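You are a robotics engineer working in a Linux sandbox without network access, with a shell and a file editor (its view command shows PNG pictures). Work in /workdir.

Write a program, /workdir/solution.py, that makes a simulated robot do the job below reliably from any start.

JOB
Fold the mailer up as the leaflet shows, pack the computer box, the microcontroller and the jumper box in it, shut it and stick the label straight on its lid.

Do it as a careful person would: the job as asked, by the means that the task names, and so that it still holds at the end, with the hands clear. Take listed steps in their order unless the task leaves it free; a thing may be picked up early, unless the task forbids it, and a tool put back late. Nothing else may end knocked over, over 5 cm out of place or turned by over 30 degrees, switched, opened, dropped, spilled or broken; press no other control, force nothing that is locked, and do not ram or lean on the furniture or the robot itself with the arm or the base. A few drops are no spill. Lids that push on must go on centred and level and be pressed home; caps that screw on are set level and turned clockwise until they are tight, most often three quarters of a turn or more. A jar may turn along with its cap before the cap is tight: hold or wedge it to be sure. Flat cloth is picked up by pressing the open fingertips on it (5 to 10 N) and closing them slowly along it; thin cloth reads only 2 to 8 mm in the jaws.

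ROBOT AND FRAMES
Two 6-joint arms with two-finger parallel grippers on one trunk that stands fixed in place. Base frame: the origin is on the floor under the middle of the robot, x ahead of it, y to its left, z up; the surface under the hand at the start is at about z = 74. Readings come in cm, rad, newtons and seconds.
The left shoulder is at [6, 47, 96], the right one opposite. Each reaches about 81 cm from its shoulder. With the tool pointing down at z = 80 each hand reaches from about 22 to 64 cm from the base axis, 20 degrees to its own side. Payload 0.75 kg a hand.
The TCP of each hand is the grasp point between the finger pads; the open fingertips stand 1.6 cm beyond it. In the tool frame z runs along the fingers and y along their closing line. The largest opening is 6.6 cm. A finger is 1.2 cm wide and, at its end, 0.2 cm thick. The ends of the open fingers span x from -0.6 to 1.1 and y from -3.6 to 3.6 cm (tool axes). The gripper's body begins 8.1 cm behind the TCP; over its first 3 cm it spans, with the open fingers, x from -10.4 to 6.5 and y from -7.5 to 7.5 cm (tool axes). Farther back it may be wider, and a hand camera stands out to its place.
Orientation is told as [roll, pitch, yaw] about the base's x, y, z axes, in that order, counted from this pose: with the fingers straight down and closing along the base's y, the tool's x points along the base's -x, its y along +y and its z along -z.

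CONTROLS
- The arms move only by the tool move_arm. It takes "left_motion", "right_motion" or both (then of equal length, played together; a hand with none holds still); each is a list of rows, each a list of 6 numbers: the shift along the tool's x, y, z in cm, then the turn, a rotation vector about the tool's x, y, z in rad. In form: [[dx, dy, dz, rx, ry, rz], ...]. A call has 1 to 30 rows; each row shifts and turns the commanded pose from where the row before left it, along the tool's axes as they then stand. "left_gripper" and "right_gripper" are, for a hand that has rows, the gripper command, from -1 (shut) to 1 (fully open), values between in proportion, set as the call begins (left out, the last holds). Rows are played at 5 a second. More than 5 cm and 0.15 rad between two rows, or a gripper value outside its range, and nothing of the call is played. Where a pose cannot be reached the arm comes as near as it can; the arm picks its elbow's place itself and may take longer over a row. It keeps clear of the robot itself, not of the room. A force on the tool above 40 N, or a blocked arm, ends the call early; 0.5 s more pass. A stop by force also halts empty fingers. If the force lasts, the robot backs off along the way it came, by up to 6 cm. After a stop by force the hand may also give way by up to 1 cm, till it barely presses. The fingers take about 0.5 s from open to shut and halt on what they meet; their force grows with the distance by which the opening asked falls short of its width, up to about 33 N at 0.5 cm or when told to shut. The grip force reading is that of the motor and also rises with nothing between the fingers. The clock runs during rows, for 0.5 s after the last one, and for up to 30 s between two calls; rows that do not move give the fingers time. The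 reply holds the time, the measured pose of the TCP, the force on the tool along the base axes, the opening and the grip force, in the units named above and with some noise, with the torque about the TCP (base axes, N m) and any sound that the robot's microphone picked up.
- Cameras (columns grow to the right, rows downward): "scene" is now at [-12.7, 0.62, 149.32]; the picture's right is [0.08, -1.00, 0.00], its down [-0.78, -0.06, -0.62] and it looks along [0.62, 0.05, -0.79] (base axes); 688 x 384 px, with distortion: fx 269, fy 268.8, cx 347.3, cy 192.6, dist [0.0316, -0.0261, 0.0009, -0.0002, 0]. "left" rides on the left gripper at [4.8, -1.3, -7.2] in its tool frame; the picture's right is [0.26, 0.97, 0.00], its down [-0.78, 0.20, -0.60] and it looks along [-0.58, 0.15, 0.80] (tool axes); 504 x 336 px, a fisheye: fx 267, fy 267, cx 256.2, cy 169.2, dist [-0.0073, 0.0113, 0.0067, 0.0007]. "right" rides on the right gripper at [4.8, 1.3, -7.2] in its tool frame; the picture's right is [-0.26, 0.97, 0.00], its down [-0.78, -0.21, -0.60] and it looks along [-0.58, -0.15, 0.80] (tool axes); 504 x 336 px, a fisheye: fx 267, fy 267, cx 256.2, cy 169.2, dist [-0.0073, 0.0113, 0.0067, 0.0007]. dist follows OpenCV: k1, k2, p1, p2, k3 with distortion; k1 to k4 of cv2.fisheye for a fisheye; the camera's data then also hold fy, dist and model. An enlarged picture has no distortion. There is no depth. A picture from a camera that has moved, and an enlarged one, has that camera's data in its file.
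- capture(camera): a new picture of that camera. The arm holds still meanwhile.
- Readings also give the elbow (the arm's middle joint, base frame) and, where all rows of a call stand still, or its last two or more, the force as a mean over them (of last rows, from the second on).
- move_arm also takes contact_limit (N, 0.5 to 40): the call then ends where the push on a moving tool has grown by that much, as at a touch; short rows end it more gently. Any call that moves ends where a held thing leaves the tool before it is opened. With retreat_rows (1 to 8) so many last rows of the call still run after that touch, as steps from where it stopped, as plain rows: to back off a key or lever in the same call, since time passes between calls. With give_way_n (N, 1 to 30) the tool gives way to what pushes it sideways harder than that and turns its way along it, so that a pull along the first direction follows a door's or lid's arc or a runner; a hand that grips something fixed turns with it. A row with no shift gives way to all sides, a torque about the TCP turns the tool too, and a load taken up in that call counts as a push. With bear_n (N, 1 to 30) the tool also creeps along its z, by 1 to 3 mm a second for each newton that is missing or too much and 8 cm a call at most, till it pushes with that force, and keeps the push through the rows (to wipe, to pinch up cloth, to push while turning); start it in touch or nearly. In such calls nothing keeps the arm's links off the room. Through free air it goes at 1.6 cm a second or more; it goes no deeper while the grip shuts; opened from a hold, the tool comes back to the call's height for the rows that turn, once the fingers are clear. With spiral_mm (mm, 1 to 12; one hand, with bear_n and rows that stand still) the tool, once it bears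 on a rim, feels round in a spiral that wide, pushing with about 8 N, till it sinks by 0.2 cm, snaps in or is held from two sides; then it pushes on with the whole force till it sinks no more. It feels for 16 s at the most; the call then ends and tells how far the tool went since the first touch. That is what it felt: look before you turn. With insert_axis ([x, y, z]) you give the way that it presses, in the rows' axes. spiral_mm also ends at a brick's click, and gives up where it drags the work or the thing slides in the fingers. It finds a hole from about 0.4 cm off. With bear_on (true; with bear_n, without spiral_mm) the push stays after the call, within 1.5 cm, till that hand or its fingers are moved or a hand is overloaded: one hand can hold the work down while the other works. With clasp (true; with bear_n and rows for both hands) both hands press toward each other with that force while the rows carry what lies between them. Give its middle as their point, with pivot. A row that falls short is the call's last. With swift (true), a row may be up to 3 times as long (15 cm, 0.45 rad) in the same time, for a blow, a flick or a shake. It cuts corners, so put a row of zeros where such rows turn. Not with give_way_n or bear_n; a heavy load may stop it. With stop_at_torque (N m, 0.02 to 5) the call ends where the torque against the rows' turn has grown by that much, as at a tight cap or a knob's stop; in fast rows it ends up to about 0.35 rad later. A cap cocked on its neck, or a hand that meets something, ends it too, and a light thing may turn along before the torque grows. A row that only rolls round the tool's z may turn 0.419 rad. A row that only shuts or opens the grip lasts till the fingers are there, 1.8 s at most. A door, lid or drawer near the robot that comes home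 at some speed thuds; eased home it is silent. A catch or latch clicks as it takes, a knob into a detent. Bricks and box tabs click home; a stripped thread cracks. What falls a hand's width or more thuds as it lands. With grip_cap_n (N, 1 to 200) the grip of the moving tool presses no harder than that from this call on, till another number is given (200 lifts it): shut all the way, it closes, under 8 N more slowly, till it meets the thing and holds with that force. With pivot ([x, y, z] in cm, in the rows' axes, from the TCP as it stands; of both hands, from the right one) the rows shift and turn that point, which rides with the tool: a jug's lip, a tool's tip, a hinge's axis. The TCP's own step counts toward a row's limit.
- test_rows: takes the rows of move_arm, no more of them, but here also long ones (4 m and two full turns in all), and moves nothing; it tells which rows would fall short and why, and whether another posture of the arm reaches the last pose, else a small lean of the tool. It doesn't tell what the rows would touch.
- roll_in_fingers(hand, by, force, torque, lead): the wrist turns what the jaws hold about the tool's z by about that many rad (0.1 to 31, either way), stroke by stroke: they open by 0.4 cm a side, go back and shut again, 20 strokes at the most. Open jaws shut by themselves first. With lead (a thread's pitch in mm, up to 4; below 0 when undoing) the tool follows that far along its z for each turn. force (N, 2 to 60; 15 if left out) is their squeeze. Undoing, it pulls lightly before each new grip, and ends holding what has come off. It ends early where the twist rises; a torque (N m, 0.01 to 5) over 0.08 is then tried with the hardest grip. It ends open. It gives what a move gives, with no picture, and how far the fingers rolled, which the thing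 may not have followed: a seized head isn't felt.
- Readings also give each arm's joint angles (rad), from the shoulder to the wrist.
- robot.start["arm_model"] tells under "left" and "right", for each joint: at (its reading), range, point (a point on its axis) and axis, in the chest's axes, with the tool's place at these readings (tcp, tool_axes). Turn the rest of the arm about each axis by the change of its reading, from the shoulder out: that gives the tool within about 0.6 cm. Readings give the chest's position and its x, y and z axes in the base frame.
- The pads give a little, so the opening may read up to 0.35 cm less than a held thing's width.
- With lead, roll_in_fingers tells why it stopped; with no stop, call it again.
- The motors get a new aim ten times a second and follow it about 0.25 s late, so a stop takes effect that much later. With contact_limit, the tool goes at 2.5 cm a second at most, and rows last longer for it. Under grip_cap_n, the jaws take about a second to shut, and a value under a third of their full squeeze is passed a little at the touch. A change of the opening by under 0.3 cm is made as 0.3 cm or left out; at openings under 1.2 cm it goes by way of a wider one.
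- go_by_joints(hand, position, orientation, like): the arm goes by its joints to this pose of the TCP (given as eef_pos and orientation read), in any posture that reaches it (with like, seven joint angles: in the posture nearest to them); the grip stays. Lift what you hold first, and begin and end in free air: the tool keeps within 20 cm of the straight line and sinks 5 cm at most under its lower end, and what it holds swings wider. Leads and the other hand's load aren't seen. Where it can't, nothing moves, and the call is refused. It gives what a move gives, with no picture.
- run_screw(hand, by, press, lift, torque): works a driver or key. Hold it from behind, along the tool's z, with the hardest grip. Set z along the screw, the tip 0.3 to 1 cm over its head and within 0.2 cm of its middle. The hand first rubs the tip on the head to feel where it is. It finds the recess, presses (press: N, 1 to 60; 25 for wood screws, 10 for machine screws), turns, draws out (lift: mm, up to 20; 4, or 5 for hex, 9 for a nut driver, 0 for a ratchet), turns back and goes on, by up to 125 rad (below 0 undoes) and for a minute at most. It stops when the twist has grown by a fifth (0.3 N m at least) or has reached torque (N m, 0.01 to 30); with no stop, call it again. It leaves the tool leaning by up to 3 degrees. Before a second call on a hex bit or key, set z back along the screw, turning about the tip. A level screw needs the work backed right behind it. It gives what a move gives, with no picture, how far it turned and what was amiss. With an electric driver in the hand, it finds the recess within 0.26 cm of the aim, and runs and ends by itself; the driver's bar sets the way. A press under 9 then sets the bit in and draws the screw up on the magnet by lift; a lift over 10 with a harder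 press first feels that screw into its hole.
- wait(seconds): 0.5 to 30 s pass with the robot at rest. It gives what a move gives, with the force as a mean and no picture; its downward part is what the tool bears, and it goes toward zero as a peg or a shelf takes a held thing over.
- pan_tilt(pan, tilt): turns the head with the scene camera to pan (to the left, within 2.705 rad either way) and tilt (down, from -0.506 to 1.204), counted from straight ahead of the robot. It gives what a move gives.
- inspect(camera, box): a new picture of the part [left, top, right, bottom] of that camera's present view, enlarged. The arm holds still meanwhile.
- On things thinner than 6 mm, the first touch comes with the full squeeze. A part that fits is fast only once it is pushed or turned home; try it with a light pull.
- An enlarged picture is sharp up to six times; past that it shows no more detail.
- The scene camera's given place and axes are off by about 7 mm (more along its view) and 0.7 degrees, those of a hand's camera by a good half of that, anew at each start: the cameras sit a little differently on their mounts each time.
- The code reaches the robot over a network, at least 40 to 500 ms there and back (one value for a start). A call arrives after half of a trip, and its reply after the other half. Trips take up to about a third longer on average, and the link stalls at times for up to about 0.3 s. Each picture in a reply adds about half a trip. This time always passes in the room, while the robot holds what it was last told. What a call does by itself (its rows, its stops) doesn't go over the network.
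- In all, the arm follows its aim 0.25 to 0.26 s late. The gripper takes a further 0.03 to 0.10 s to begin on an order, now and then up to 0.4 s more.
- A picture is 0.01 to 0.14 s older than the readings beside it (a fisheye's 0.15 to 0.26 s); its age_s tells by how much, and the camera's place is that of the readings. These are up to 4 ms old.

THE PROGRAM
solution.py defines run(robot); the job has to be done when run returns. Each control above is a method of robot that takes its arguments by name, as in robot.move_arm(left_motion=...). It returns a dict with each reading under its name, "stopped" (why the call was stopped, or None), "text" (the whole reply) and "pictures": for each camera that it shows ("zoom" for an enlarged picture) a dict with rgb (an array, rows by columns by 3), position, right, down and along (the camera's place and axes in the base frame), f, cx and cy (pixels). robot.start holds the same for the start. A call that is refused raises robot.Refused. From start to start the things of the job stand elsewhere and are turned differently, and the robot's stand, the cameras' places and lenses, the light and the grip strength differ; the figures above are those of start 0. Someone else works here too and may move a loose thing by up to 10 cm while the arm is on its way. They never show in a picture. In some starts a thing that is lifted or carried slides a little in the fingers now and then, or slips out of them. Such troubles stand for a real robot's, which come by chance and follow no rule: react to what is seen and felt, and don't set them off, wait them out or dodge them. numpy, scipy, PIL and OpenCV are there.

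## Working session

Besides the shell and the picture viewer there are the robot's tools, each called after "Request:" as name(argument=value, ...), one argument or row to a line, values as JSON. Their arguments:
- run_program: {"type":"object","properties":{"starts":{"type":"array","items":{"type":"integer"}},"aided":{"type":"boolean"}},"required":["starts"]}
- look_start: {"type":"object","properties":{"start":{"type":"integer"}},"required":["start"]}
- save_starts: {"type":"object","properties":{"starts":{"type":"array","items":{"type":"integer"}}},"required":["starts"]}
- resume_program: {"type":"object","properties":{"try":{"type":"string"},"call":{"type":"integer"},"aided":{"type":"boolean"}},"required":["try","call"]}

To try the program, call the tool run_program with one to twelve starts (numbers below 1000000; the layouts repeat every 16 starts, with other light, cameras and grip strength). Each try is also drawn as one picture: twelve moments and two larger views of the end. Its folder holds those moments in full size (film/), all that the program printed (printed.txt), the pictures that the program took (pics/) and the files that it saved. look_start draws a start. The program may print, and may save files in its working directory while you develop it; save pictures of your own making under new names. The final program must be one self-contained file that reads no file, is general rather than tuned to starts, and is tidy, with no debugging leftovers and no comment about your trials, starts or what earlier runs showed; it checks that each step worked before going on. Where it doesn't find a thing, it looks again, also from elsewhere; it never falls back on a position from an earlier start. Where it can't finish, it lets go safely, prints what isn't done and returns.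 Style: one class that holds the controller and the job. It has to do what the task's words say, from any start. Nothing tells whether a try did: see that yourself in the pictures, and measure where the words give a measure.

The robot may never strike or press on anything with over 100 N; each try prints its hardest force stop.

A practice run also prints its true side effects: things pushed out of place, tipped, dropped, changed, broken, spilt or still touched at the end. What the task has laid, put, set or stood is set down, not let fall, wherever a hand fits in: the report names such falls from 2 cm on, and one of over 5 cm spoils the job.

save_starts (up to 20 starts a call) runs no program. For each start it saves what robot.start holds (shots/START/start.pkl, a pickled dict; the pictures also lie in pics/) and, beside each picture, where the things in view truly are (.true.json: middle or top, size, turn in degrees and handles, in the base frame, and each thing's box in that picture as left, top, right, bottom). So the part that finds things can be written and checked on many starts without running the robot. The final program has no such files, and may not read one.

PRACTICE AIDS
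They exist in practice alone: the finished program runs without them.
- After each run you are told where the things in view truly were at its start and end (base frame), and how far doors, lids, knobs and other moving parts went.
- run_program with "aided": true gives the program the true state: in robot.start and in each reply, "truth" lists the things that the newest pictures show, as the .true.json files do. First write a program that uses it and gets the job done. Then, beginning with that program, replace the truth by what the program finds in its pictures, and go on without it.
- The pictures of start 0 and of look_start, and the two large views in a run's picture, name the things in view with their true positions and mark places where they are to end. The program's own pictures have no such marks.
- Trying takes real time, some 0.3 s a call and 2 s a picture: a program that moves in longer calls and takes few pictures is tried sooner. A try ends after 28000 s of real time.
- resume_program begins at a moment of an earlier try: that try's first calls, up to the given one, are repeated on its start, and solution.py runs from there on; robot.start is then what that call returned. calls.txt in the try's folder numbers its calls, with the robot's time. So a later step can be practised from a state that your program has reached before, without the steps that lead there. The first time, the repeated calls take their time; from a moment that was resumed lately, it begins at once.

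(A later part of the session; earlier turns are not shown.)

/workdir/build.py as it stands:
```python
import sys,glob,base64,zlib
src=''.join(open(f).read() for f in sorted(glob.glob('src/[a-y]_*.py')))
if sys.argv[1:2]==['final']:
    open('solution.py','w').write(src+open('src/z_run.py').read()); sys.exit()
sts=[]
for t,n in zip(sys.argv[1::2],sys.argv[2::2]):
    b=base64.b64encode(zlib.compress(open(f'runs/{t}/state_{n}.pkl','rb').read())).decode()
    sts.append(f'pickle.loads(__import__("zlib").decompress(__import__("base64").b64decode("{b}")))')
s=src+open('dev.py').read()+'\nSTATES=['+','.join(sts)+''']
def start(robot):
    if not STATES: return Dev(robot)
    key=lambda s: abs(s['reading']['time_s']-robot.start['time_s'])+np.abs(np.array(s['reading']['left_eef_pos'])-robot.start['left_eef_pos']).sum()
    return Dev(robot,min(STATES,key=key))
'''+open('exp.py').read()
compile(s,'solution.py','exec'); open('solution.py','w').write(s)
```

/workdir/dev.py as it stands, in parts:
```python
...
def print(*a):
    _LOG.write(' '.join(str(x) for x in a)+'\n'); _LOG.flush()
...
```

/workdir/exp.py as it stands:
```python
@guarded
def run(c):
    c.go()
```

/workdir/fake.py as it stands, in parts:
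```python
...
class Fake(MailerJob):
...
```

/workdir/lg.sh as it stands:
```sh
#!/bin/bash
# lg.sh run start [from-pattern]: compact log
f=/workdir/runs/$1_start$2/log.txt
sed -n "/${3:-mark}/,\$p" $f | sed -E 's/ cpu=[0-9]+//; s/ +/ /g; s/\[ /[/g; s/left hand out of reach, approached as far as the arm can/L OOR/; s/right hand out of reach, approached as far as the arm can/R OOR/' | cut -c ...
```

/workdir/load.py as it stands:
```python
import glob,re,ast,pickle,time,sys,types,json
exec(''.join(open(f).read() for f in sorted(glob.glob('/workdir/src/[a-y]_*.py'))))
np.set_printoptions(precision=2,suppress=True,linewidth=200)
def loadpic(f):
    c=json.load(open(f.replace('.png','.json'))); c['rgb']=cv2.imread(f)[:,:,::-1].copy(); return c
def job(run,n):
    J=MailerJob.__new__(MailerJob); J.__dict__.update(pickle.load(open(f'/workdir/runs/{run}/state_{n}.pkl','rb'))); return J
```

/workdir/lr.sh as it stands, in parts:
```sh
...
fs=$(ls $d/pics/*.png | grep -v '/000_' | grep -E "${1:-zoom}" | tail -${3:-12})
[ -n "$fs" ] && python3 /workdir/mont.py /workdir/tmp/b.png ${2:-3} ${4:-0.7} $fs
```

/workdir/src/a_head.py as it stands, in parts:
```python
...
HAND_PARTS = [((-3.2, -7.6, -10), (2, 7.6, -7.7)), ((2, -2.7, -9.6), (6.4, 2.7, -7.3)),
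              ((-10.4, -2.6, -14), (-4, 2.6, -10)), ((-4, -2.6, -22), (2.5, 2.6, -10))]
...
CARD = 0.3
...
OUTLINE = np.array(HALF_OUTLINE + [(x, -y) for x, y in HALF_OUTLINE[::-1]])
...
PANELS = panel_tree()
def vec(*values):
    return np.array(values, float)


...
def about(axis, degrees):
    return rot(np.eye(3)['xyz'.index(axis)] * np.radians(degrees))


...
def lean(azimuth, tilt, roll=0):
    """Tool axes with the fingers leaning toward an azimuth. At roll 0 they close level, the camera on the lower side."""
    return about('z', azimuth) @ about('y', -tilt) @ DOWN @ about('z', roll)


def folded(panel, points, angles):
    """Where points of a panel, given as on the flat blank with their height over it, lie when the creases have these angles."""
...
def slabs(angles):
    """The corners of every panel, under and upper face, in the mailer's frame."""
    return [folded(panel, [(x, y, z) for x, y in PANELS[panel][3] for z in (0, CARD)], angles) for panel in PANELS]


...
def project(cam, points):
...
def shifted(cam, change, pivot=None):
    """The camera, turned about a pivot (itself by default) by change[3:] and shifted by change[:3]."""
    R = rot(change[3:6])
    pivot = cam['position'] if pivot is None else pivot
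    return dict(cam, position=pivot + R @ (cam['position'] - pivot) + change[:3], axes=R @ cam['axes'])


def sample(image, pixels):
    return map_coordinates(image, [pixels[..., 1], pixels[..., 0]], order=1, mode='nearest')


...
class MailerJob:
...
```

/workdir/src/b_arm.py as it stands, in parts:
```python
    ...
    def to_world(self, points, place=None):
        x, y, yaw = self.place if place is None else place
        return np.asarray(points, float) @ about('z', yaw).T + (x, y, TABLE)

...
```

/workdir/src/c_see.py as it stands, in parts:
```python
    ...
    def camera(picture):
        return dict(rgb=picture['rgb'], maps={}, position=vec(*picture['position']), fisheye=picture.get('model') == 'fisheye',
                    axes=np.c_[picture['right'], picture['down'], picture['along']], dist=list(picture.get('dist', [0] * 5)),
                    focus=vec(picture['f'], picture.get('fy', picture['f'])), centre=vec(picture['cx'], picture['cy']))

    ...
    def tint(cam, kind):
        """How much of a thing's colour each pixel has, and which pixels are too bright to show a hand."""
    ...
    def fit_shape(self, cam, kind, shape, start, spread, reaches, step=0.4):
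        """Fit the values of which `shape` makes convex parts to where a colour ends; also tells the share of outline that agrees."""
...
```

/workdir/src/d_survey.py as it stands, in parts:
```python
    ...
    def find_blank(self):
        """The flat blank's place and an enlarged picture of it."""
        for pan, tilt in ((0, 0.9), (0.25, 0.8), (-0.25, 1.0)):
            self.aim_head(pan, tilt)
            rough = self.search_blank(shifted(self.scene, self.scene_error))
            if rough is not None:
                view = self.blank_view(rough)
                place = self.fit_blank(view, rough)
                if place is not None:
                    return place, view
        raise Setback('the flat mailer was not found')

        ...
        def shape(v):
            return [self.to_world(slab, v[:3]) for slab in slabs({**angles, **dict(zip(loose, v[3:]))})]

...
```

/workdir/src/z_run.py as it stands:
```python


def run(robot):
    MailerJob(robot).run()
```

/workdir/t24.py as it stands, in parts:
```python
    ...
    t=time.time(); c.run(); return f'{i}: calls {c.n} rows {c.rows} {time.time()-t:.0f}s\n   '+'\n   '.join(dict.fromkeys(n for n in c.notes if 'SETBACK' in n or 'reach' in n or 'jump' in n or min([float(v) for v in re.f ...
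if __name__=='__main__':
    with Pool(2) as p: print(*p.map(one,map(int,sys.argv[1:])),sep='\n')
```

```bash
cd /workdir; ./lg.sh 074 5 'stand_wall' 170| grep -v -E '^ \[[0-9]+-[0-9]+\] shift|BAD' | sed -E 's/ ear.R:0\/-[0-9]+//g; s/ err \[[^]]*\]//' | head -40; ls runs/074_start10/pics | grep zoom.png | tr '\n' ' '; grep -n -E 'inspect' runs/074_start10/calls.txt | sed -n '18,32p' | tr '\n' ';'
```

```text
== mark 80 stand_wall (1,) t=99.0
 [81] locate [27.2 8.5 -9. ] share 0.63 
 [92] locate [33. 8.8 -7.6] share 0.75 
 [92-104] lift_ear 1 -> 0.24
 [107] locate [33.2 9. -7.6] share 0.75 
 [107-120] lift_ear -1 -> 0.22
 [123] locate [33.2 8.9 -7.3] share 0.73 
 [123-152] raise_wall 1 0.2 -> 1.00
 [155] locate [31.7 10. -18.8] share 0.63 
== mark 155 stand_wall (-1,) t=247.1
 [156] locate [31.7 10. -18.8] share 0.62 earFL:25/23
 [166] locate [33.2 9. -9. ] share 0.69 earFL:24/23
 [166-182] raise_wall -1 0.2 -> 1.00
 [185] locate [34.6 8.8 -2.6] share 0.78 earFL:-1/4
== mark 185 fold_side (1,) t=327.2
 [186] locate [34.7 8.8 -2.5] share 0.74 earFL:0/4
 [198] locate [34.1 8.8 -3. ] share 0.77 earBL:9/4 earFL:0/4
 [209] locate [34. 8.8 -3.3] share 0.77 earFL:0/4
 [213-219] fold_ear 1 1 
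 [219-224] fold_ear 1 -1 
 [226] locate [34.3 8.6 -5.4] share 0.63 walF:61/71 earBL:93/90 earFL:0/101
 [226-235] raise_side 1 
 [238] locate [34.3 8.6 -5.5] share 0.72 walB:85/75 walF:61/71 lid:-13/0 earFL:90/101
 NOTE 241 right_walls:1150<fold_side:1505 ['L OOR: row 2 (row 2: the arm would meet the other arm; short by 0.5 cm and 0.0 rad)']
 [238-247] right_walls 1 
 NOTE 256 glide:358<roll_side:1182 ['stopped in row 3 (left hand): the force on the tool passed its limit at 51 N (the readings are from after the stop); the commanded po
 [247-276] roll_side 1 -> 0.00
setback: the tabs of a side did not click into their slots
 at fold_side:1507 < persist:1433
 setback M [35.2, 2.2] 6.0 {'back': 61, 'Louter': 68, 'Lback ear': 94, 'Linner': 3, 'Lwall top': 13, 'Lfront ear': 101, 'Llid wing': 57, 'front': 67, 'Rfront ear': -6}
 [287] locate [35.4 2.7 6. ] share 0.39 innL:58/3
 [288] locate [35.4 2.6 6. ] share 0.43 innL:58/3
 [289] locate [35.4 2.7 5.9] share 0.43 innL:58/3
 NOTE 293 shift_mailer:991<settle:1014 ['stopped in row 5 (right hand): the force on the tool passed its limit at 49 N (the readings are from after the stop); the command
 NOTE 294 shift_mailer:996<settle:1014 ['stopped in row 6 (right hand): the force on the tool passed its limit at 54 N (the readings are from after the stop); the command
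 [302] locate [35.5 2.2 3. ] share 0.54 innL:58/3
 [303] locate [35.5 2.2 2.9] share 0.45 innL:58/3
 [304] locate [35.5 2.2 3. ] share 0.59 innL:58/3
 NOTE 307 shift_mailer:991<settle:1014 ['stopped in row 6 (left hand): the force on the tool passed its limit at 47 N (the readings are from after the stop); the commande
 [315] locate [35.8 0.9 3.3] share 0.60 innL:58/2
005_zoom.png 031_zoom.png 033_zoom.png 035_zoom.png 037_zoom.png 040_zoom.png 049_zoom.png 060_zoom.png 078_zoom.png 079_zoom.png 094_zoom.png 114_zoom.png 132_zoom.png 156_zoom.png 157_zoom.png 170_zoom.png 193_zoom.png 194_zoom.png 205_zoom.png 223_zoom.png 236_zoom.png 271_zoom.png 290_zoom.png 298_zoom.png 306_zoom.png 319_zoom.png 359_zoom.png 372_zoom.png 377_zoom.png 391_zoom.png 392_zoom.png 393_zoom.png 396_zoom.png 410_zoom.png 411_zoom.png 412_zoom.png 415_zoom.png 430_zoom.png 431_zoom.png 432_zoom.png 442_zoom.png 458_zoom.png 459_zoom.png 475_zoom.png 476_zoom.png 481_zoom.png 505_zoom.png 506_zoom.png 510_zoom.png 517_zoom.png 521_zoom.png 537_zoom.png 538_zoom.png 162:162 311.9 s inspect;172:172 329.5 s inspect;188:188 383.6 s inspect;199:199 410.4 s inspect;232:232 475.0 s inspect;249:249 531.0 s inspect;256:256 555.9 s inspect;263:263 580.3 s inspect;275:275 608.9 s inspect;313:313 679.6 s inspect;325:325 701.6 s inspect;330:330 705.9 s inspect;343:343 743.6 s inspect;344:344 744.0 s inspect;345:345 744.3 s inspect;
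```

```bash
cd /workdir; cat > seen.py <<'E'
from load import *
import os
def seen(run):
    out=[]
    with open(f'/workdir/runs/{run}/seen.pkl','rb') as f:
        while True:
            try: out.append(pickle.load(f))
            except EOFError: break
    calls=[l.split() for l in open(f'/workdir/runs/{run}/calls.txt')]
    pics=sorted(glob.glob(f'/workdir/runs/{run}/pics/*.png')); pics=[p for p in pics if '/000_' not in p]
    shots=[int(c[0]) for c in calls if c[3] in('capture','inspect')]
    m=dict(zip(shots[-len(pics):],pics))
    for d in out: d['pic']=m.get(d['n']); d['run']=run
    return out
def cam_of(d): return shifted(MailerJob.camera(loadpic(d['pic'])),d['scene_error'])
def montage(ims,cols,f='/workdir/tmp/b.png'):
    h=max(i.shape[0] for i in ims); w=max(i.shape[1] for i in ims); ims=[cv2.copyMakeBorder(i,0,h-i.shape[0],0,w-i.shape[1],0) for i in ims]
    ims+= [ims[0]*0]*(-len(ims)%cols); cv2.imwrite(f,np.vstack([np.hstack(ims[k:k+cols]) for k in range(0,len(ims),cols)]))
def pic(run,n,crop=(130,560)):
    d=[d for d in seen(run) if d['n']==n][0]; im=cv2.imread(d['pic'])[:,crop[0]:crop[1]].copy(); cv2.putText(im,f'{run} {n}',(3,14),0,0.5,(0,255,0),1); return im
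if __name__=='__main__':
    a=sys.argv[1:]; ims=[]
    for x in a:
        if 'start' in x: run=x
        else: ims.append(pic(run,int(x)))
    montage(ims,3)
E
python3 seen.py 074_start10 161 188 199 232 249 263 074_start0 178 189 074_start14 222
```

```text
(no output)
```

View /workdir/tmp/b.png

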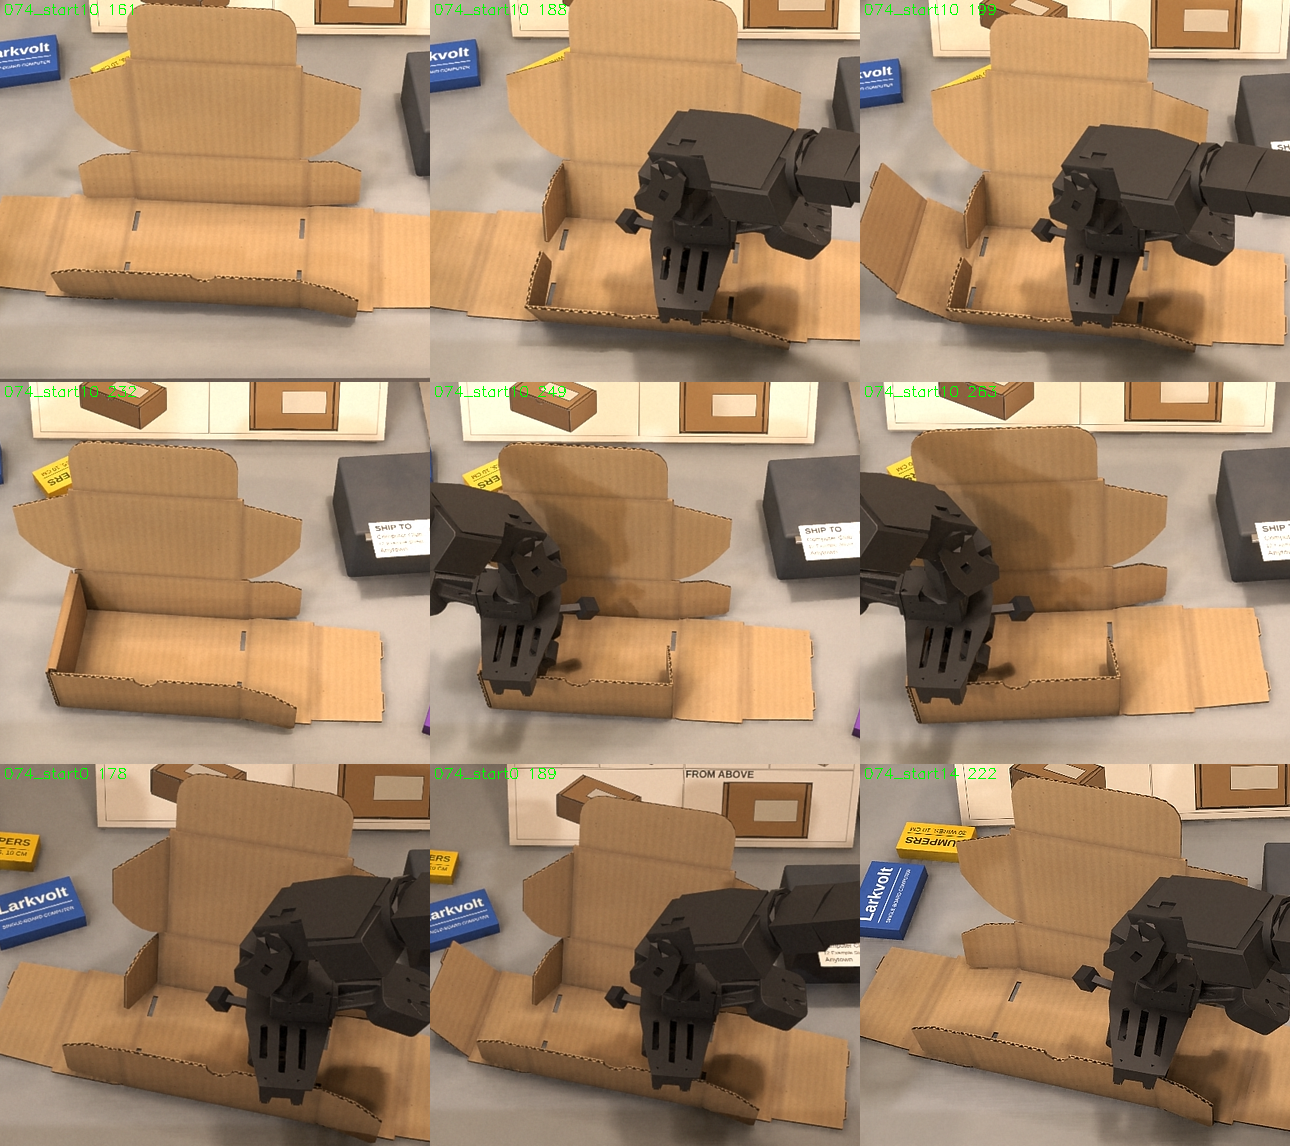

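```bash
cd /workdir; cat > t26.py <<'E'
from fake import *
from multiprocessing import Pool
c=Fake(); h=-1; end=1
def dense(w):
    P=[np.mgrid[tuple(slice(a,b,(int((b-a)/1.0)+2)*1j) for a,b in zip(*part))].reshape(3,-1).T for part in HAND_PARTS]
    P=[p[(np.isclose(p,p.min(0))|np.isclose(p,p.max(0))).sum(1)>=2] for p in P]
    for z in np.linspace(1.6,-7.7,19):
        t=min(1,(1.6-z)/6.9); P.append([(x,s*(w/2+y),z) for x in(-0.15-2.65*t,0.4,0.9+1.9*t) for y in(0.45*t,0.25+2.75*t) for s in(1,-1)])
    return np.concatenate(P)
def polygap(panel,ang,pts):
    o,*u=folded(panel,np.r_[[[0,0,0]],np.eye(3)],ang); L=(pts-o)@(np.array(u)-o).T; poly=np.array(PANELS[panel][3],float)
    a=poly; b=np.roll(poly,-1,0); d=b-a; t=np.clip(((L[:,None,:2]-a)*d).sum(2)/(d*d).sum(1),0,1); dist=np.linalg.norm(L[:,None,:2]-a-t[...,None]*d,axis=2).min(1)
    cr=d[:,0]*(L[:,None,1]-a[:,1])-d[:,1]*(L[:,None,0]-a[:,0]); ins=(cr>=0).all(1)|(cr<=0).all(1); dist[ins]=0
    return np.hypot(dist,np.maximum(np.abs(L[:,2]-0.15)-0.15,0)),L,ins
def boxgap(pts,lo,hi): o=np.maximum(lo-pts,pts-hi); return (np.linalg.norm(np.maximum(o,0),axis=1)+np.minimum(o.max(1),0)).min()
PP={w:dense(w) for w in(0,3,6.6)}
def score(par,lx=41.2,dy=23.7,verbose=False):
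    tilt,swing,roll,z,w,until=par; P=PP[w]; g=dict(wing=9,feed=9,table=9,ear=9,entry=9)
    for a,gap in [(-14,1.6),(-9,.2),(10,.2),(25,.2),(40,.2),(55,.2),(70,.2)]+([] if w else [(90,.2)]):
        e=1 if w else np.interp(a,[0,until],[1,0]); ang={('wall',1):86,('ear',1,h):a}
        R=lean((swing*e-90)*h,tilt*e+50*(1-e),(-90+roll*e)*h)
        side=np.sign(R[0,1]) if w else 0
        by=vec(0.35,side*w/2,1.6); tip=folded(('ear',1,h),(5.67+1.9+(z-1.9)*e,12.2*h,-gap-0.3),ang); pts=(P-by)@R.T+tip
        for wall,wing in((84,0),(91,0),(86,-20)): g['wing']=min(g['wing'],polygap(('wing',h),{('wall',1):wall,('wing',h):wing},pts)[0].min())
        W=pts@about('z',-6).T+(33.4,dy,0)
        g['feed']=min(g['feed'],boxgap(W,vec(lx,-6,0),vec(lx+12,6,7.5)),boxgap(W,vec(lx-2.2,-4.4,7.4),vec(lx+2,4.4,7.6))); g['table']=min(g['table'],pts[:,2].min()-0.3)
        d,L,ins=polygap(('ear',1,h),{('wall',1):86,('ear',1,h):max(a,-9)},pts)
        if gap>1: g['entry']=d.min()
    if verbose: return {k:round(float(v),1) for k,v in g.items()}
    return min(g['wing'],g['feed']+0.3,g['table']+0.3,g['entry']+0.7)
if __name__=='__main__':
  for lx,dy in((41.2,23.7),(41,27.5),(60,27.5)):
    for w in(0,6.6):
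        C=[(t,s,r,z,w,u) for t in(35,42,50,58) for s in(0,15,30) for r in((-90,-45,0,45,90) if w==0 else(-90,90,70,110)) for z in(2,3,4) for u in((80,) if w else(70,110))]
        with Pool(2) as p: S=p.starmap(score,[(x,lx,dy) for x in C])
        for i in np.argsort(S)[::-1][:3]: print(lx,dy,C[i],score(C[i],lx,dy,True))
  print('now',score((43,0,0,1.9,0,80),60,27,True),score((43,24,0,1.9,0,80),43.7,26,True))
E
OMP_NUM_THREADS=1 python3 t26.py
```

```text
41.2 23.7 (50, 30, 90, 3, 0, 110) {'wing': 1.0, 'feed': -0.1, 'table': 1.9, 'ear': 9.0, 'entry': 0.0}
41.2 23.7 (58, 30, 90, 4, 0, 110) {'wing': 1.4, 'feed': -0.1, 'table': 2.1, 'ear': 9.0, 'entry': 0.0}
41.2 23.7 (42, 30, 90, 2, 0, 110) {'wing': 0.3, 'feed': -0.1, 'table': 1.3, 'ear': 9.0, 'entry': 0.0}
41.2 23.7 (50, 30, 90, 4, 6.6, 80) {'wing': 1.8, 'feed': 0.3, 'table': 3.2, 'ear': 9.0, 'entry': 0.8}
41.2 23.7 (50, 30, 70, 4, 6.6, 80) {'wing': 1.1, 'feed': 0.2, 'table': 3.2, 'ear': 9.0, 'entry': 0.4}
41.2 23.7 (42, 30, 90, 2, 6.6, 80) {'wing': 0.7, 'feed': 0.2, 'table': 1.3, 'ear': 9.0, 'entry': 0.8}
41 27.5 (42, 30, 90, 2, 0, 110) {'wing': 0.3, 'feed': 0.1, 'table': 1.3, 'ear': 9.0, 'entry': 0.0}
41 27.5 (35, 0, 90, 4, 0, 110) {'wing': 0.3, 'feed': -0.0, 'table': 2.1, 'ear': 9.0, 'entry': 0.9}
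41 27.5 (42, 15, 90, 3, 0, 110) {'wing': 0.7, 'feed': -0.0, 'table': 1.9, 'ear': 9.0, 'entry': 0.2}
41 27.5 (50, 30, 90, 4, 6.6, 80) {'wing': 1.8, 'feed': 1.8, 'table': 3.2, 'ear': 9.0, 'entry': 0.8}
41 27.5 (58, 30, 110, 4, 6.6, 80) {'wing': 2.1, 'feed': 1.6, 'table': 1.2, 'ear': 9.0, 'entry': 1.1}
41 27.5 (50, 30, 90, 3, 6.6, 80) {'wing': 1.9, 'feed': 1.2, 'table': 2.2, 'ear': 9.0, 'entry': 0.8}
60 27.5 (58, 0, 90, 2, 0, 110) {'wing': 1.0, 'feed': 9.0, 'table': 1.2, 'ear': 9.0, 'entry': 0.3}
60 27.5 (58, 0, 90, 3, 0, 110) {'wing': 1.0, 'feed': 9.0, 'table': 1.9, 'ear': 9.0, 'entry': 0.6}
60 27.5 (58, 0, 90, 4, 0, 110) {'wing': 1.0, 'feed': 9.0, 'table': 2.1, 'ear': 9.0, 'entry': 0.8}
60 27.5 (58, 0, 70, 3, 6.6, 80) {'wing': 2.6, 'feed': 9.0, 'table': 2.1, 'ear': 9.0, 'entry': 1.7}
60 27.5 (58, 15, 90, 4, 6.6, 80) {'wing': 2.2, 'feed': 9.0, 'table': 3.2, 'ear': 9.0, 'entry': 1.5}
60 27.5 (58, 15, 90, 3, 6.6, 80) {'wing': 2.7, 'feed': 9.0, 'table': 2.2, 'ear': 9.0, 'entry': 1.4}
now {'wing': 0.0, 'feed': 7.4, 'table': 1.4, 'ear': 9.0, 'entry': 0.4} {'wing': 0.0, 'feed': 0.3, 'table': 1.4, 'ear': 9.0, 'entry': 0.0}
```

```bash
cd /workdir; cat > t27.py <<'E'
from seen import *
from multiprocessing import Pool
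def ridge(cam):
    MailerJob.tint(cam,'card'); light=cam['maps']['light']
    closed=cv2.morphologyEx(light,cv2.MORPH_CLOSE,np.ones((9,9),np.uint8))
    r=np.clip(1-light/(closed+1),0,0.4)*(closed>0.35*np.percentile(light,75))
    return cv2.GaussianBlur(np.float32(r),(0,0),1.5)
def cut(panel):
    P=np.array(PANELS[panel][3],float); hinge,axis=np.array(PANELS[panel][1]),np.array(PANELS[panel][2]); out=[]
    for a,b in zip(P,np.roll(P,-1,0)):
        d=lambda p: abs((p-hinge)[0]*axis[1]-(p-hinge)[1]*axis[0])
        if max(d(a),d(b))>0.5: out+=[(*p,CARD/2) for p in np.linspace(a,b,int(np.linalg.norm(b-a)/0.3)+1) if d(p)>1 and cv2.pointPolygonTest(np.float32(OUTLINE),tuple(map(float,p)),True)<0.35]
    return np.array(out)
def one(d):
    cam=cam_of(d); J=job('074_start10',161); J.card_levels=d['levels']; out=[]
    if d['tp'] is None: return out
    ang={**d['angles'],**d['ta']}; J.angles=ang; J.place=d['tp']
    v,share=J.fit_shape(cam,'card',lambda v:[J.to_world(s,v) for s in slabs(ang)],d['tp'],vec(2,2,8),(0.8,0.4,0.3),0.6); J.place=v; r=ridge(cam)
    for p in [('wall',-1)]+[('ear',e,h) for e in(1,-1) for h in(1,-1)]:
        if p not in d['ta'] or not 60<d['ta'].get(('wall',p[1]),ang.get(('wall',p[1]),0)) or ang.get(('top',p[-1]),0)>75 and p[0]=='ear': continue
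        A=np.arange(-40,121,2.) if p[0]=='ear' else np.arange(0,111,1.); pts=cut(p)
        S=np.array([sample(r,project(cam,J.to_world(folded(p,pts,{**ang,p:a})))).mean() for a in A])
        out.append((d['run'][4:],d['n'],str(p),round(d['ta'][p]),A[S.argmax()],round(float(S.max()),3),round(float(S[np.abs(A-A[S.argmax()])>20].max()),3)))
    return out
if __name__=='__main__':
    D=[d for s in(0,1,5,8,10,14) for d in seen(f'074_start{s}') if d['kind']=='mailer' and 120<d['n']<300]
    with Pool(2) as p: R=sum(p.map(one,D),[])
    pickle.dump(R,open('tmp/r.pkl','wb'))
    for k in sorted({r[2] for r in R}):
        rs=[r for r in R if r[2]==k]; e=np.array([r[4]-r[3] for r in rs]); ok=np.abs(e)<12
        print(k,len(rs),'ok',ok.sum(),'bias',e[ok].mean().round(1),'sd',e[ok].std().round(1),'score',np.percentile([r[5] for r,o in zip(rs,ok) if o],[0,10,50]).round(2)); print('   ',[(r[0],r[1],r[3],int(r[4]),r[5]) for r,o in zip(rs,ok) if not o][:9])
E
OMP_NUM_THREADS=1 python3 t27.py
```

```text
('ear', -1, -1) 38 ok 31 bias 2.0 sd 4.8 score [0.05 0.09 0.15]
    [('start0', 257, -7, -20, 0.053), ('start1', 233, -10, 112, 0.173), ('start1', 246, -10, 110, 0.202), ('start1', 263, -10, 6, 0.107), ('start14', 222, -9, 120, 0.205), ('start14', 234, -9, 120, 0.176), ('start14', 245, -9, 120, 0.226)]
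('ear', -1, 1) 28 ok 27 bias -2.2 sd 3.2 score [0.06 0.09 0.15]
    [('start14', 253, 4, 20, 0.132)]
('ear', 1, -1) 38 ok 5 bias 3.6 sd 0.8 score [0.05 0.07 0.1 ]
    [('start0', 129, -8, 92, 0.082), ('start0', 130, -8, 92, 0.086), ('start0', 178, -8, 64, 0.077), ('start0', 189, -8, 64, 0.081), ('start0', 241, -8, 90, 0.077), ('start1', 168, -9, 94, 0.099), ('start1', 169, -9, 94, 0.087), ('start1', 178, -9, 96, 0.088), ('start1', 209, -9, 98, 0.09)]
('ear', 1, 1) 28 ok 4 bias -0.5 sd 0.9 score [0.07 0.08 0.1 ]
    [('start0', 178, 71, 100, 0.122), ('start0', 189, 71, 100, 0.122), ('start0', 241, 71, 102, 0.117), ('start0', 248, 70, 108, 0.089), ('start0', 256, 70, 22, 0.103), ('start0', 257, 70, 22, 0.134), ('start0', 258, 70, 20, 0.146), ('start1', 225, 88, 100, 0.167), ('start1', 233, 88, 102, 0.181)]
('wall', -1) 27 ok 7 bias -1.4 sd 6.1 score [0.11 0.11 0.12]
    [('start0', 178, 87, 61, 0.129), ('start0', 189, 82, 61, 0.131), ('start0', 241, 87, 62, 0.118), ('start0', 248, 83, 63, 0.1), ('start0', 258, 76, 100, 0.128), ('start1', 225, 87, 60, 0.148), ('start1', 233, 87, 61, 0.146), ('start1', 246, 81, 61, 0.164), ('start1', 295, 88, 61, 0.141)]
```

```bash
cd /workdir && wc -l src/*.py dev.py exp.py build.py && cat src/a_head.py
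```

```text
  179 src/a_head.py
  229 src/b_arm.py
  141 src/b_room.py
  222 src/c_see.py
  151 src/d_survey.py
   92 src/e_place.py
  192 src/f_fold.py
   66 src/g_pack.py
   81 src/h_shut.py
   72 src/i_label.py
  149 src/j_job.py
    4 src/z_run.py
  132 dev.py
    3 exp.py
   15 build.py
 1728 total
"""Fold a mailer, pack three boxes in it, shut it and label it.

Lengths are in cm, angles in degrees unless they are joint angles. The mailer's frame has its origin on the table under
the middle of the base, x toward the lid and y to the left. A hand is named by its side: +1 is left, -1 is right.
"""
import itertools
import re

import cv2
import numpy as np
from scipy.ndimage import map_coordinates
from scipy.optimize import least_squares
from scipy.spatial.transform import Rotation

LEFT, RIGHT = 1, -1
BACK, FRONT = 1, -1
NAME = {LEFT: 'left', RIGHT: 'right'}
TABLE = 74.0
JOINTS = [0, 1, 3, 4, 5, 6]
DOWN = np.diag([-1.0, 1.0, -1.0])
TIP = np.array([0.25, 0.0, 1.6])
UP = np.array([0.0, 0.0, 1.0])
STIFFNESS = np.array([80.0, 190, 260, 130, 100, 50])
HAND_PARTS = [((-3.2, -7.6, -10), (2, 7.6, -7.7)), ((2, -2.7, -9.6), (6.4, 2.7, -7.3)),
              ((-10.4, -2.6, -14), (-4, 2.6, -10)), ((-4, -2.6, -22), (2.5, 2.6, -10))]
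DECK = (-50, -60, 77.2), (17.8, 60, 83.2)
HAND_ROOM = [(-10, 12.3, 8, 17.8), (-8, 8.5, 8, 25), (-7.5, 7.5, -25.3, -8), (-9.5, 10, -17, -8)]
MAT_LOAD = [(0, 1.2), (3.5, 3.2), (10.3, 7.2)]
TINTS = {'card': ((1, 0, -1), 0.13), 'computer box': ((-1, 0, 1), 0.09), 'microcontroller': ((0.7, -1.4, 0.7), 0.09),
         'jumper box': ((-0.35, 1.35, -1), 0.135), 'mat': ((-0.7, 1.4, -0.7), 0.08)}
GRID = np.stack(np.meshgrid(np.arange(-10, 85, 0.5), np.arange(-70, 70, 0.5), indexing='ij'), -1)
SIZES = {'computer box': (8.8, 5.7, 1.7), 'jumper box': (7.6, 4.0, 1.6), 'microcontroller': (6.2, 3.0, 1.6),
         'feeder': (12.0, 11.8, 7.5), 'label': (8.8, 4.4, 0.0)}
SLOTS = {'computer box': (0.4, 2.2, 0.3, 6), 'microcontroller': (0.4, -3.6, 0.3, -6), 'jumper box': (0.4, 1.8, 2.0, 0)}
ITEMS = list(SLOTS)
GRIP_HEIGHT = 0.6
LABEL_GRIP, LABEL_PLACE = (-1.3, -3.4, 15), (0.0, -2.05)

CARD = 0.3
RIM = 6.6
HALF_OUTLINE = [(-11.97, 1.6), (-11.97, 8.5), (-11.65, 8.5), (-11.65, 11.4), (-10.3, 13.65), (-5.85, 13.65), (-5.6, 13.7),
                (-5.6, 15.8), (-5.35, 15.8), (-5.2, 21.95), (-3.9, 21.95), (-3.9, 22.2), (-2.1, 22.2), (-2.1, 21.95),
                (2.1, 21.95), (2.1, 22.2), (3.9, 22.2), (3.9, 21.95), (5.2, 21.95), (5.35, 15.8), (5.6, 15.8), (5.6, 13.7),
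                (5.85, 13.65), (10.3, 13.65), (11.65, 11.4), (11.65, 8.5), (11.97, 8.5), (12.2, 7.64), (12.8, 9.7),
                (14.6, 11.7), (17.0, 13.0), (20.2, 13.0), (22.8, 7.64), (23.0, 7.2), (27.5, 7.2), (28.6, 6.0), (28.6, 0.0)]
OUTLINE = np.array(HALF_OUTLINE + [(x, -y) for x, y in HALF_OUTLINE[::-1]])


def panel_tree():
    """For each panel of the blank: its parent, a point on its crease, the axis it folds about and its corners when flat."""
    def span(x0, x1, y0, y1):
        return [(x0, y0), (x1, y0), (x1, y1), (x0, y1)]

    tree = {'base': (None, (0, 0), (0, 0), span(-5.67, 5.67, -8.83, 8.83))}
    for end in (BACK, FRONT):
        tree['wall', end] = 'base', (5.67 * end, 0), (0, -end), span(5.67 * end, 11.97 * end, -8.5, 8.5)
    tree['lid'] = ('wall', BACK), (11.97, 0), (0, -1), span(11.97, 23.0, -7.64, 7.64)
    tree['tuck'] = 'lid', (23.0, 0), (0, -1), [(23.0, -7.2), (27.5, -7.2), (28.6, -6.0), (28.6, 6.0), (27.5, 7.2), (23.0, 7.2)]
    for h in NAME:
        for end in (BACK, FRONT):
            ear = [(5.85, 8.5), (11.65, 8.5), (11.65, 11.4), (10.3, 13.65), (5.85, 13.65)]
            tree['ear', end, h] = ('wall', end), (0, 8.5 * h), (h, 0), [(x * end, y * h) for x, y in ear]
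        tree['outer', h] = 'base', (0, 8.83 * h), (h, 0), span(-5.6, 5.6, 8.83 * h, 15.13 * h)
        tree['top', h] = ('outer', h), (0, 15.13 * h), (h, 0), span(-5.6, 5.6, 15.13 * h, 15.83 * h)
        tree['inner', h] = ('top', h), (0, 15.83 * h), (h, 0), span(-5.3, 5.3, 15.83 * h, 21.95 * h)
        wing = [(12.2, 7.64), (22.8, 7.64), (20.2, 13.0), (17.0, 13.0), (14.6, 11.7), (12.8, 9.7)]
        tree['wing', h] = 'lid', (0, 7.64 * h), (h, 0), [(x, y * h) for x, y in wing]
    return tree


PANELS = panel_tree()


def vec(*values):
    return np.array(values, float)


def unit(v):
    return np.asarray(v, float) / np.linalg.norm(v)


def rot(v):
    return cv2.Rodrigues(np.asarray(v, float))[0]


def rotvec(R):
    return cv2.Rodrigues(np.asarray(R, float))[0].ravel() if np.trace(R) > -0.9 else Rotation.from_matrix(R).as_rotvec()


def about(axis, degrees):
    return rot(np.eye(3)['xyz'.index(axis)] * np.radians(degrees))


def sind(degrees):
    return np.sin(np.radians(degrees))


def cosd(degrees):
    return np.cos(np.radians(degrees))


def lean(azimuth, tilt, roll=0):
    """Tool axes with the fingers leaning toward an azimuth. At roll 0 they close level, the camera on the lower side."""
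    return about('z', azimuth) @ about('y', -tilt) @ DOWN @ about('z', roll)


def folded(panel, points, angles):
    """Where points of a panel, given as on the flat blank with their height over it, lie when the creases have these angles."""
    points = np.array(points, float)
    while panel != 'base':
        parent, hinge, axis, _ = PANELS[panel]
        hinge = vec(*hinge, CARD / 2)
        points = (points - hinge) @ rot(vec(*axis, 0) * np.radians(angles.get(panel, 0))).T + hinge
        panel = parent
    return points


def slabs(angles):
    """The corners of every panel, under and upper face, in the mailer's frame."""
    return [folded(panel, [(x, y, z) for x, y in PANELS[panel][3] for z in (0, CARD)], angles) for panel in PANELS]


def corners(name, pose):
    """The corners of a thing whose underside's middle lies at a pose (x, y, z, yaw), those of its underside first."""
    box = np.array([(x, y, z) for z in (0, 2) for x, y in ((1, 1), (-1, 1), (-1, -1), (1, -1))]) * SIZES[name] / 2
    return box @ about('z', pose[3]).T + pose[:3]


def project(cam, points):
    X = (np.atleast_2d(points) - cam['position']) @ cam['axes']
    if cam['fisheye']:
        r = np.hypot(X[:, 0], X[:, 1]) + 1e-9
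        t = np.arctan2(r, X[:, 2])
        xy = X[:, :2] * (t * np.polyval([*cam['dist'][::-1], 1], t * t) / r)[:, None]
    else:
        k1, k2, p1, p2, k3 = cam['dist']
        x, y = (X[:, :2] / np.maximum(X[:, 2:], 1e-3)).T
        r = np.minimum(x * x + y * y, 3)
        g = 1 + r * (k1 + r * (k2 + r * k3))
        xy = np.c_[x * g + 2 * p1 * x * y + p2 * (r + 2 * x * x), y * g + p1 * (r + 2 * y * y) + 2 * p2 * x * y]
    return xy * cam['focus'] + cam['centre']


def shifted(cam, change, pivot=None):
    """The camera, turned about a pivot (itself by default) by change[3:] and shifted by change[:3]."""
    R = rot(change[3:6])
    pivot = cam['position'] if pivot is None else pivot
    return dict(cam, position=pivot + R @ (cam['position'] - pivot) + change[:3], axes=R @ cam['axes'])


def sample(image, pixels):
    return map_coordinates(image, [pixels[..., 1], pixels[..., 0]], order=1, mode='nearest')


class Setback(Exception):
    """A step that did not work out."""


class MailerJob:
    def __init__(self, robot):
        self.robot = robot
        self.reading = dict(robot.start)
        self.chain = {h: self.read_chain(h) for h in NAME}
        self.offset = {h: np.zeros(6) for h in NAME}
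        self.mount = {h: np.zeros(6) for h in NAME}
        self.scene_error = np.zeros(6)
        self.play = {h: np.zeros(6) for h in NAME}
        self.command, self.goal = {}, {}
        for h in NAME:
            self.resync(h)
        self.scene = None
        self.place, self.work_place = vec(0, 0, 0), None
        self.angles = {}
        self.things = {}
        self.table = {}
        self.strip = -99, 99, 75
        self.card_levels = None
        self.label_grip = vec(*LABEL_GRIP)
        self.clicks = 0
```

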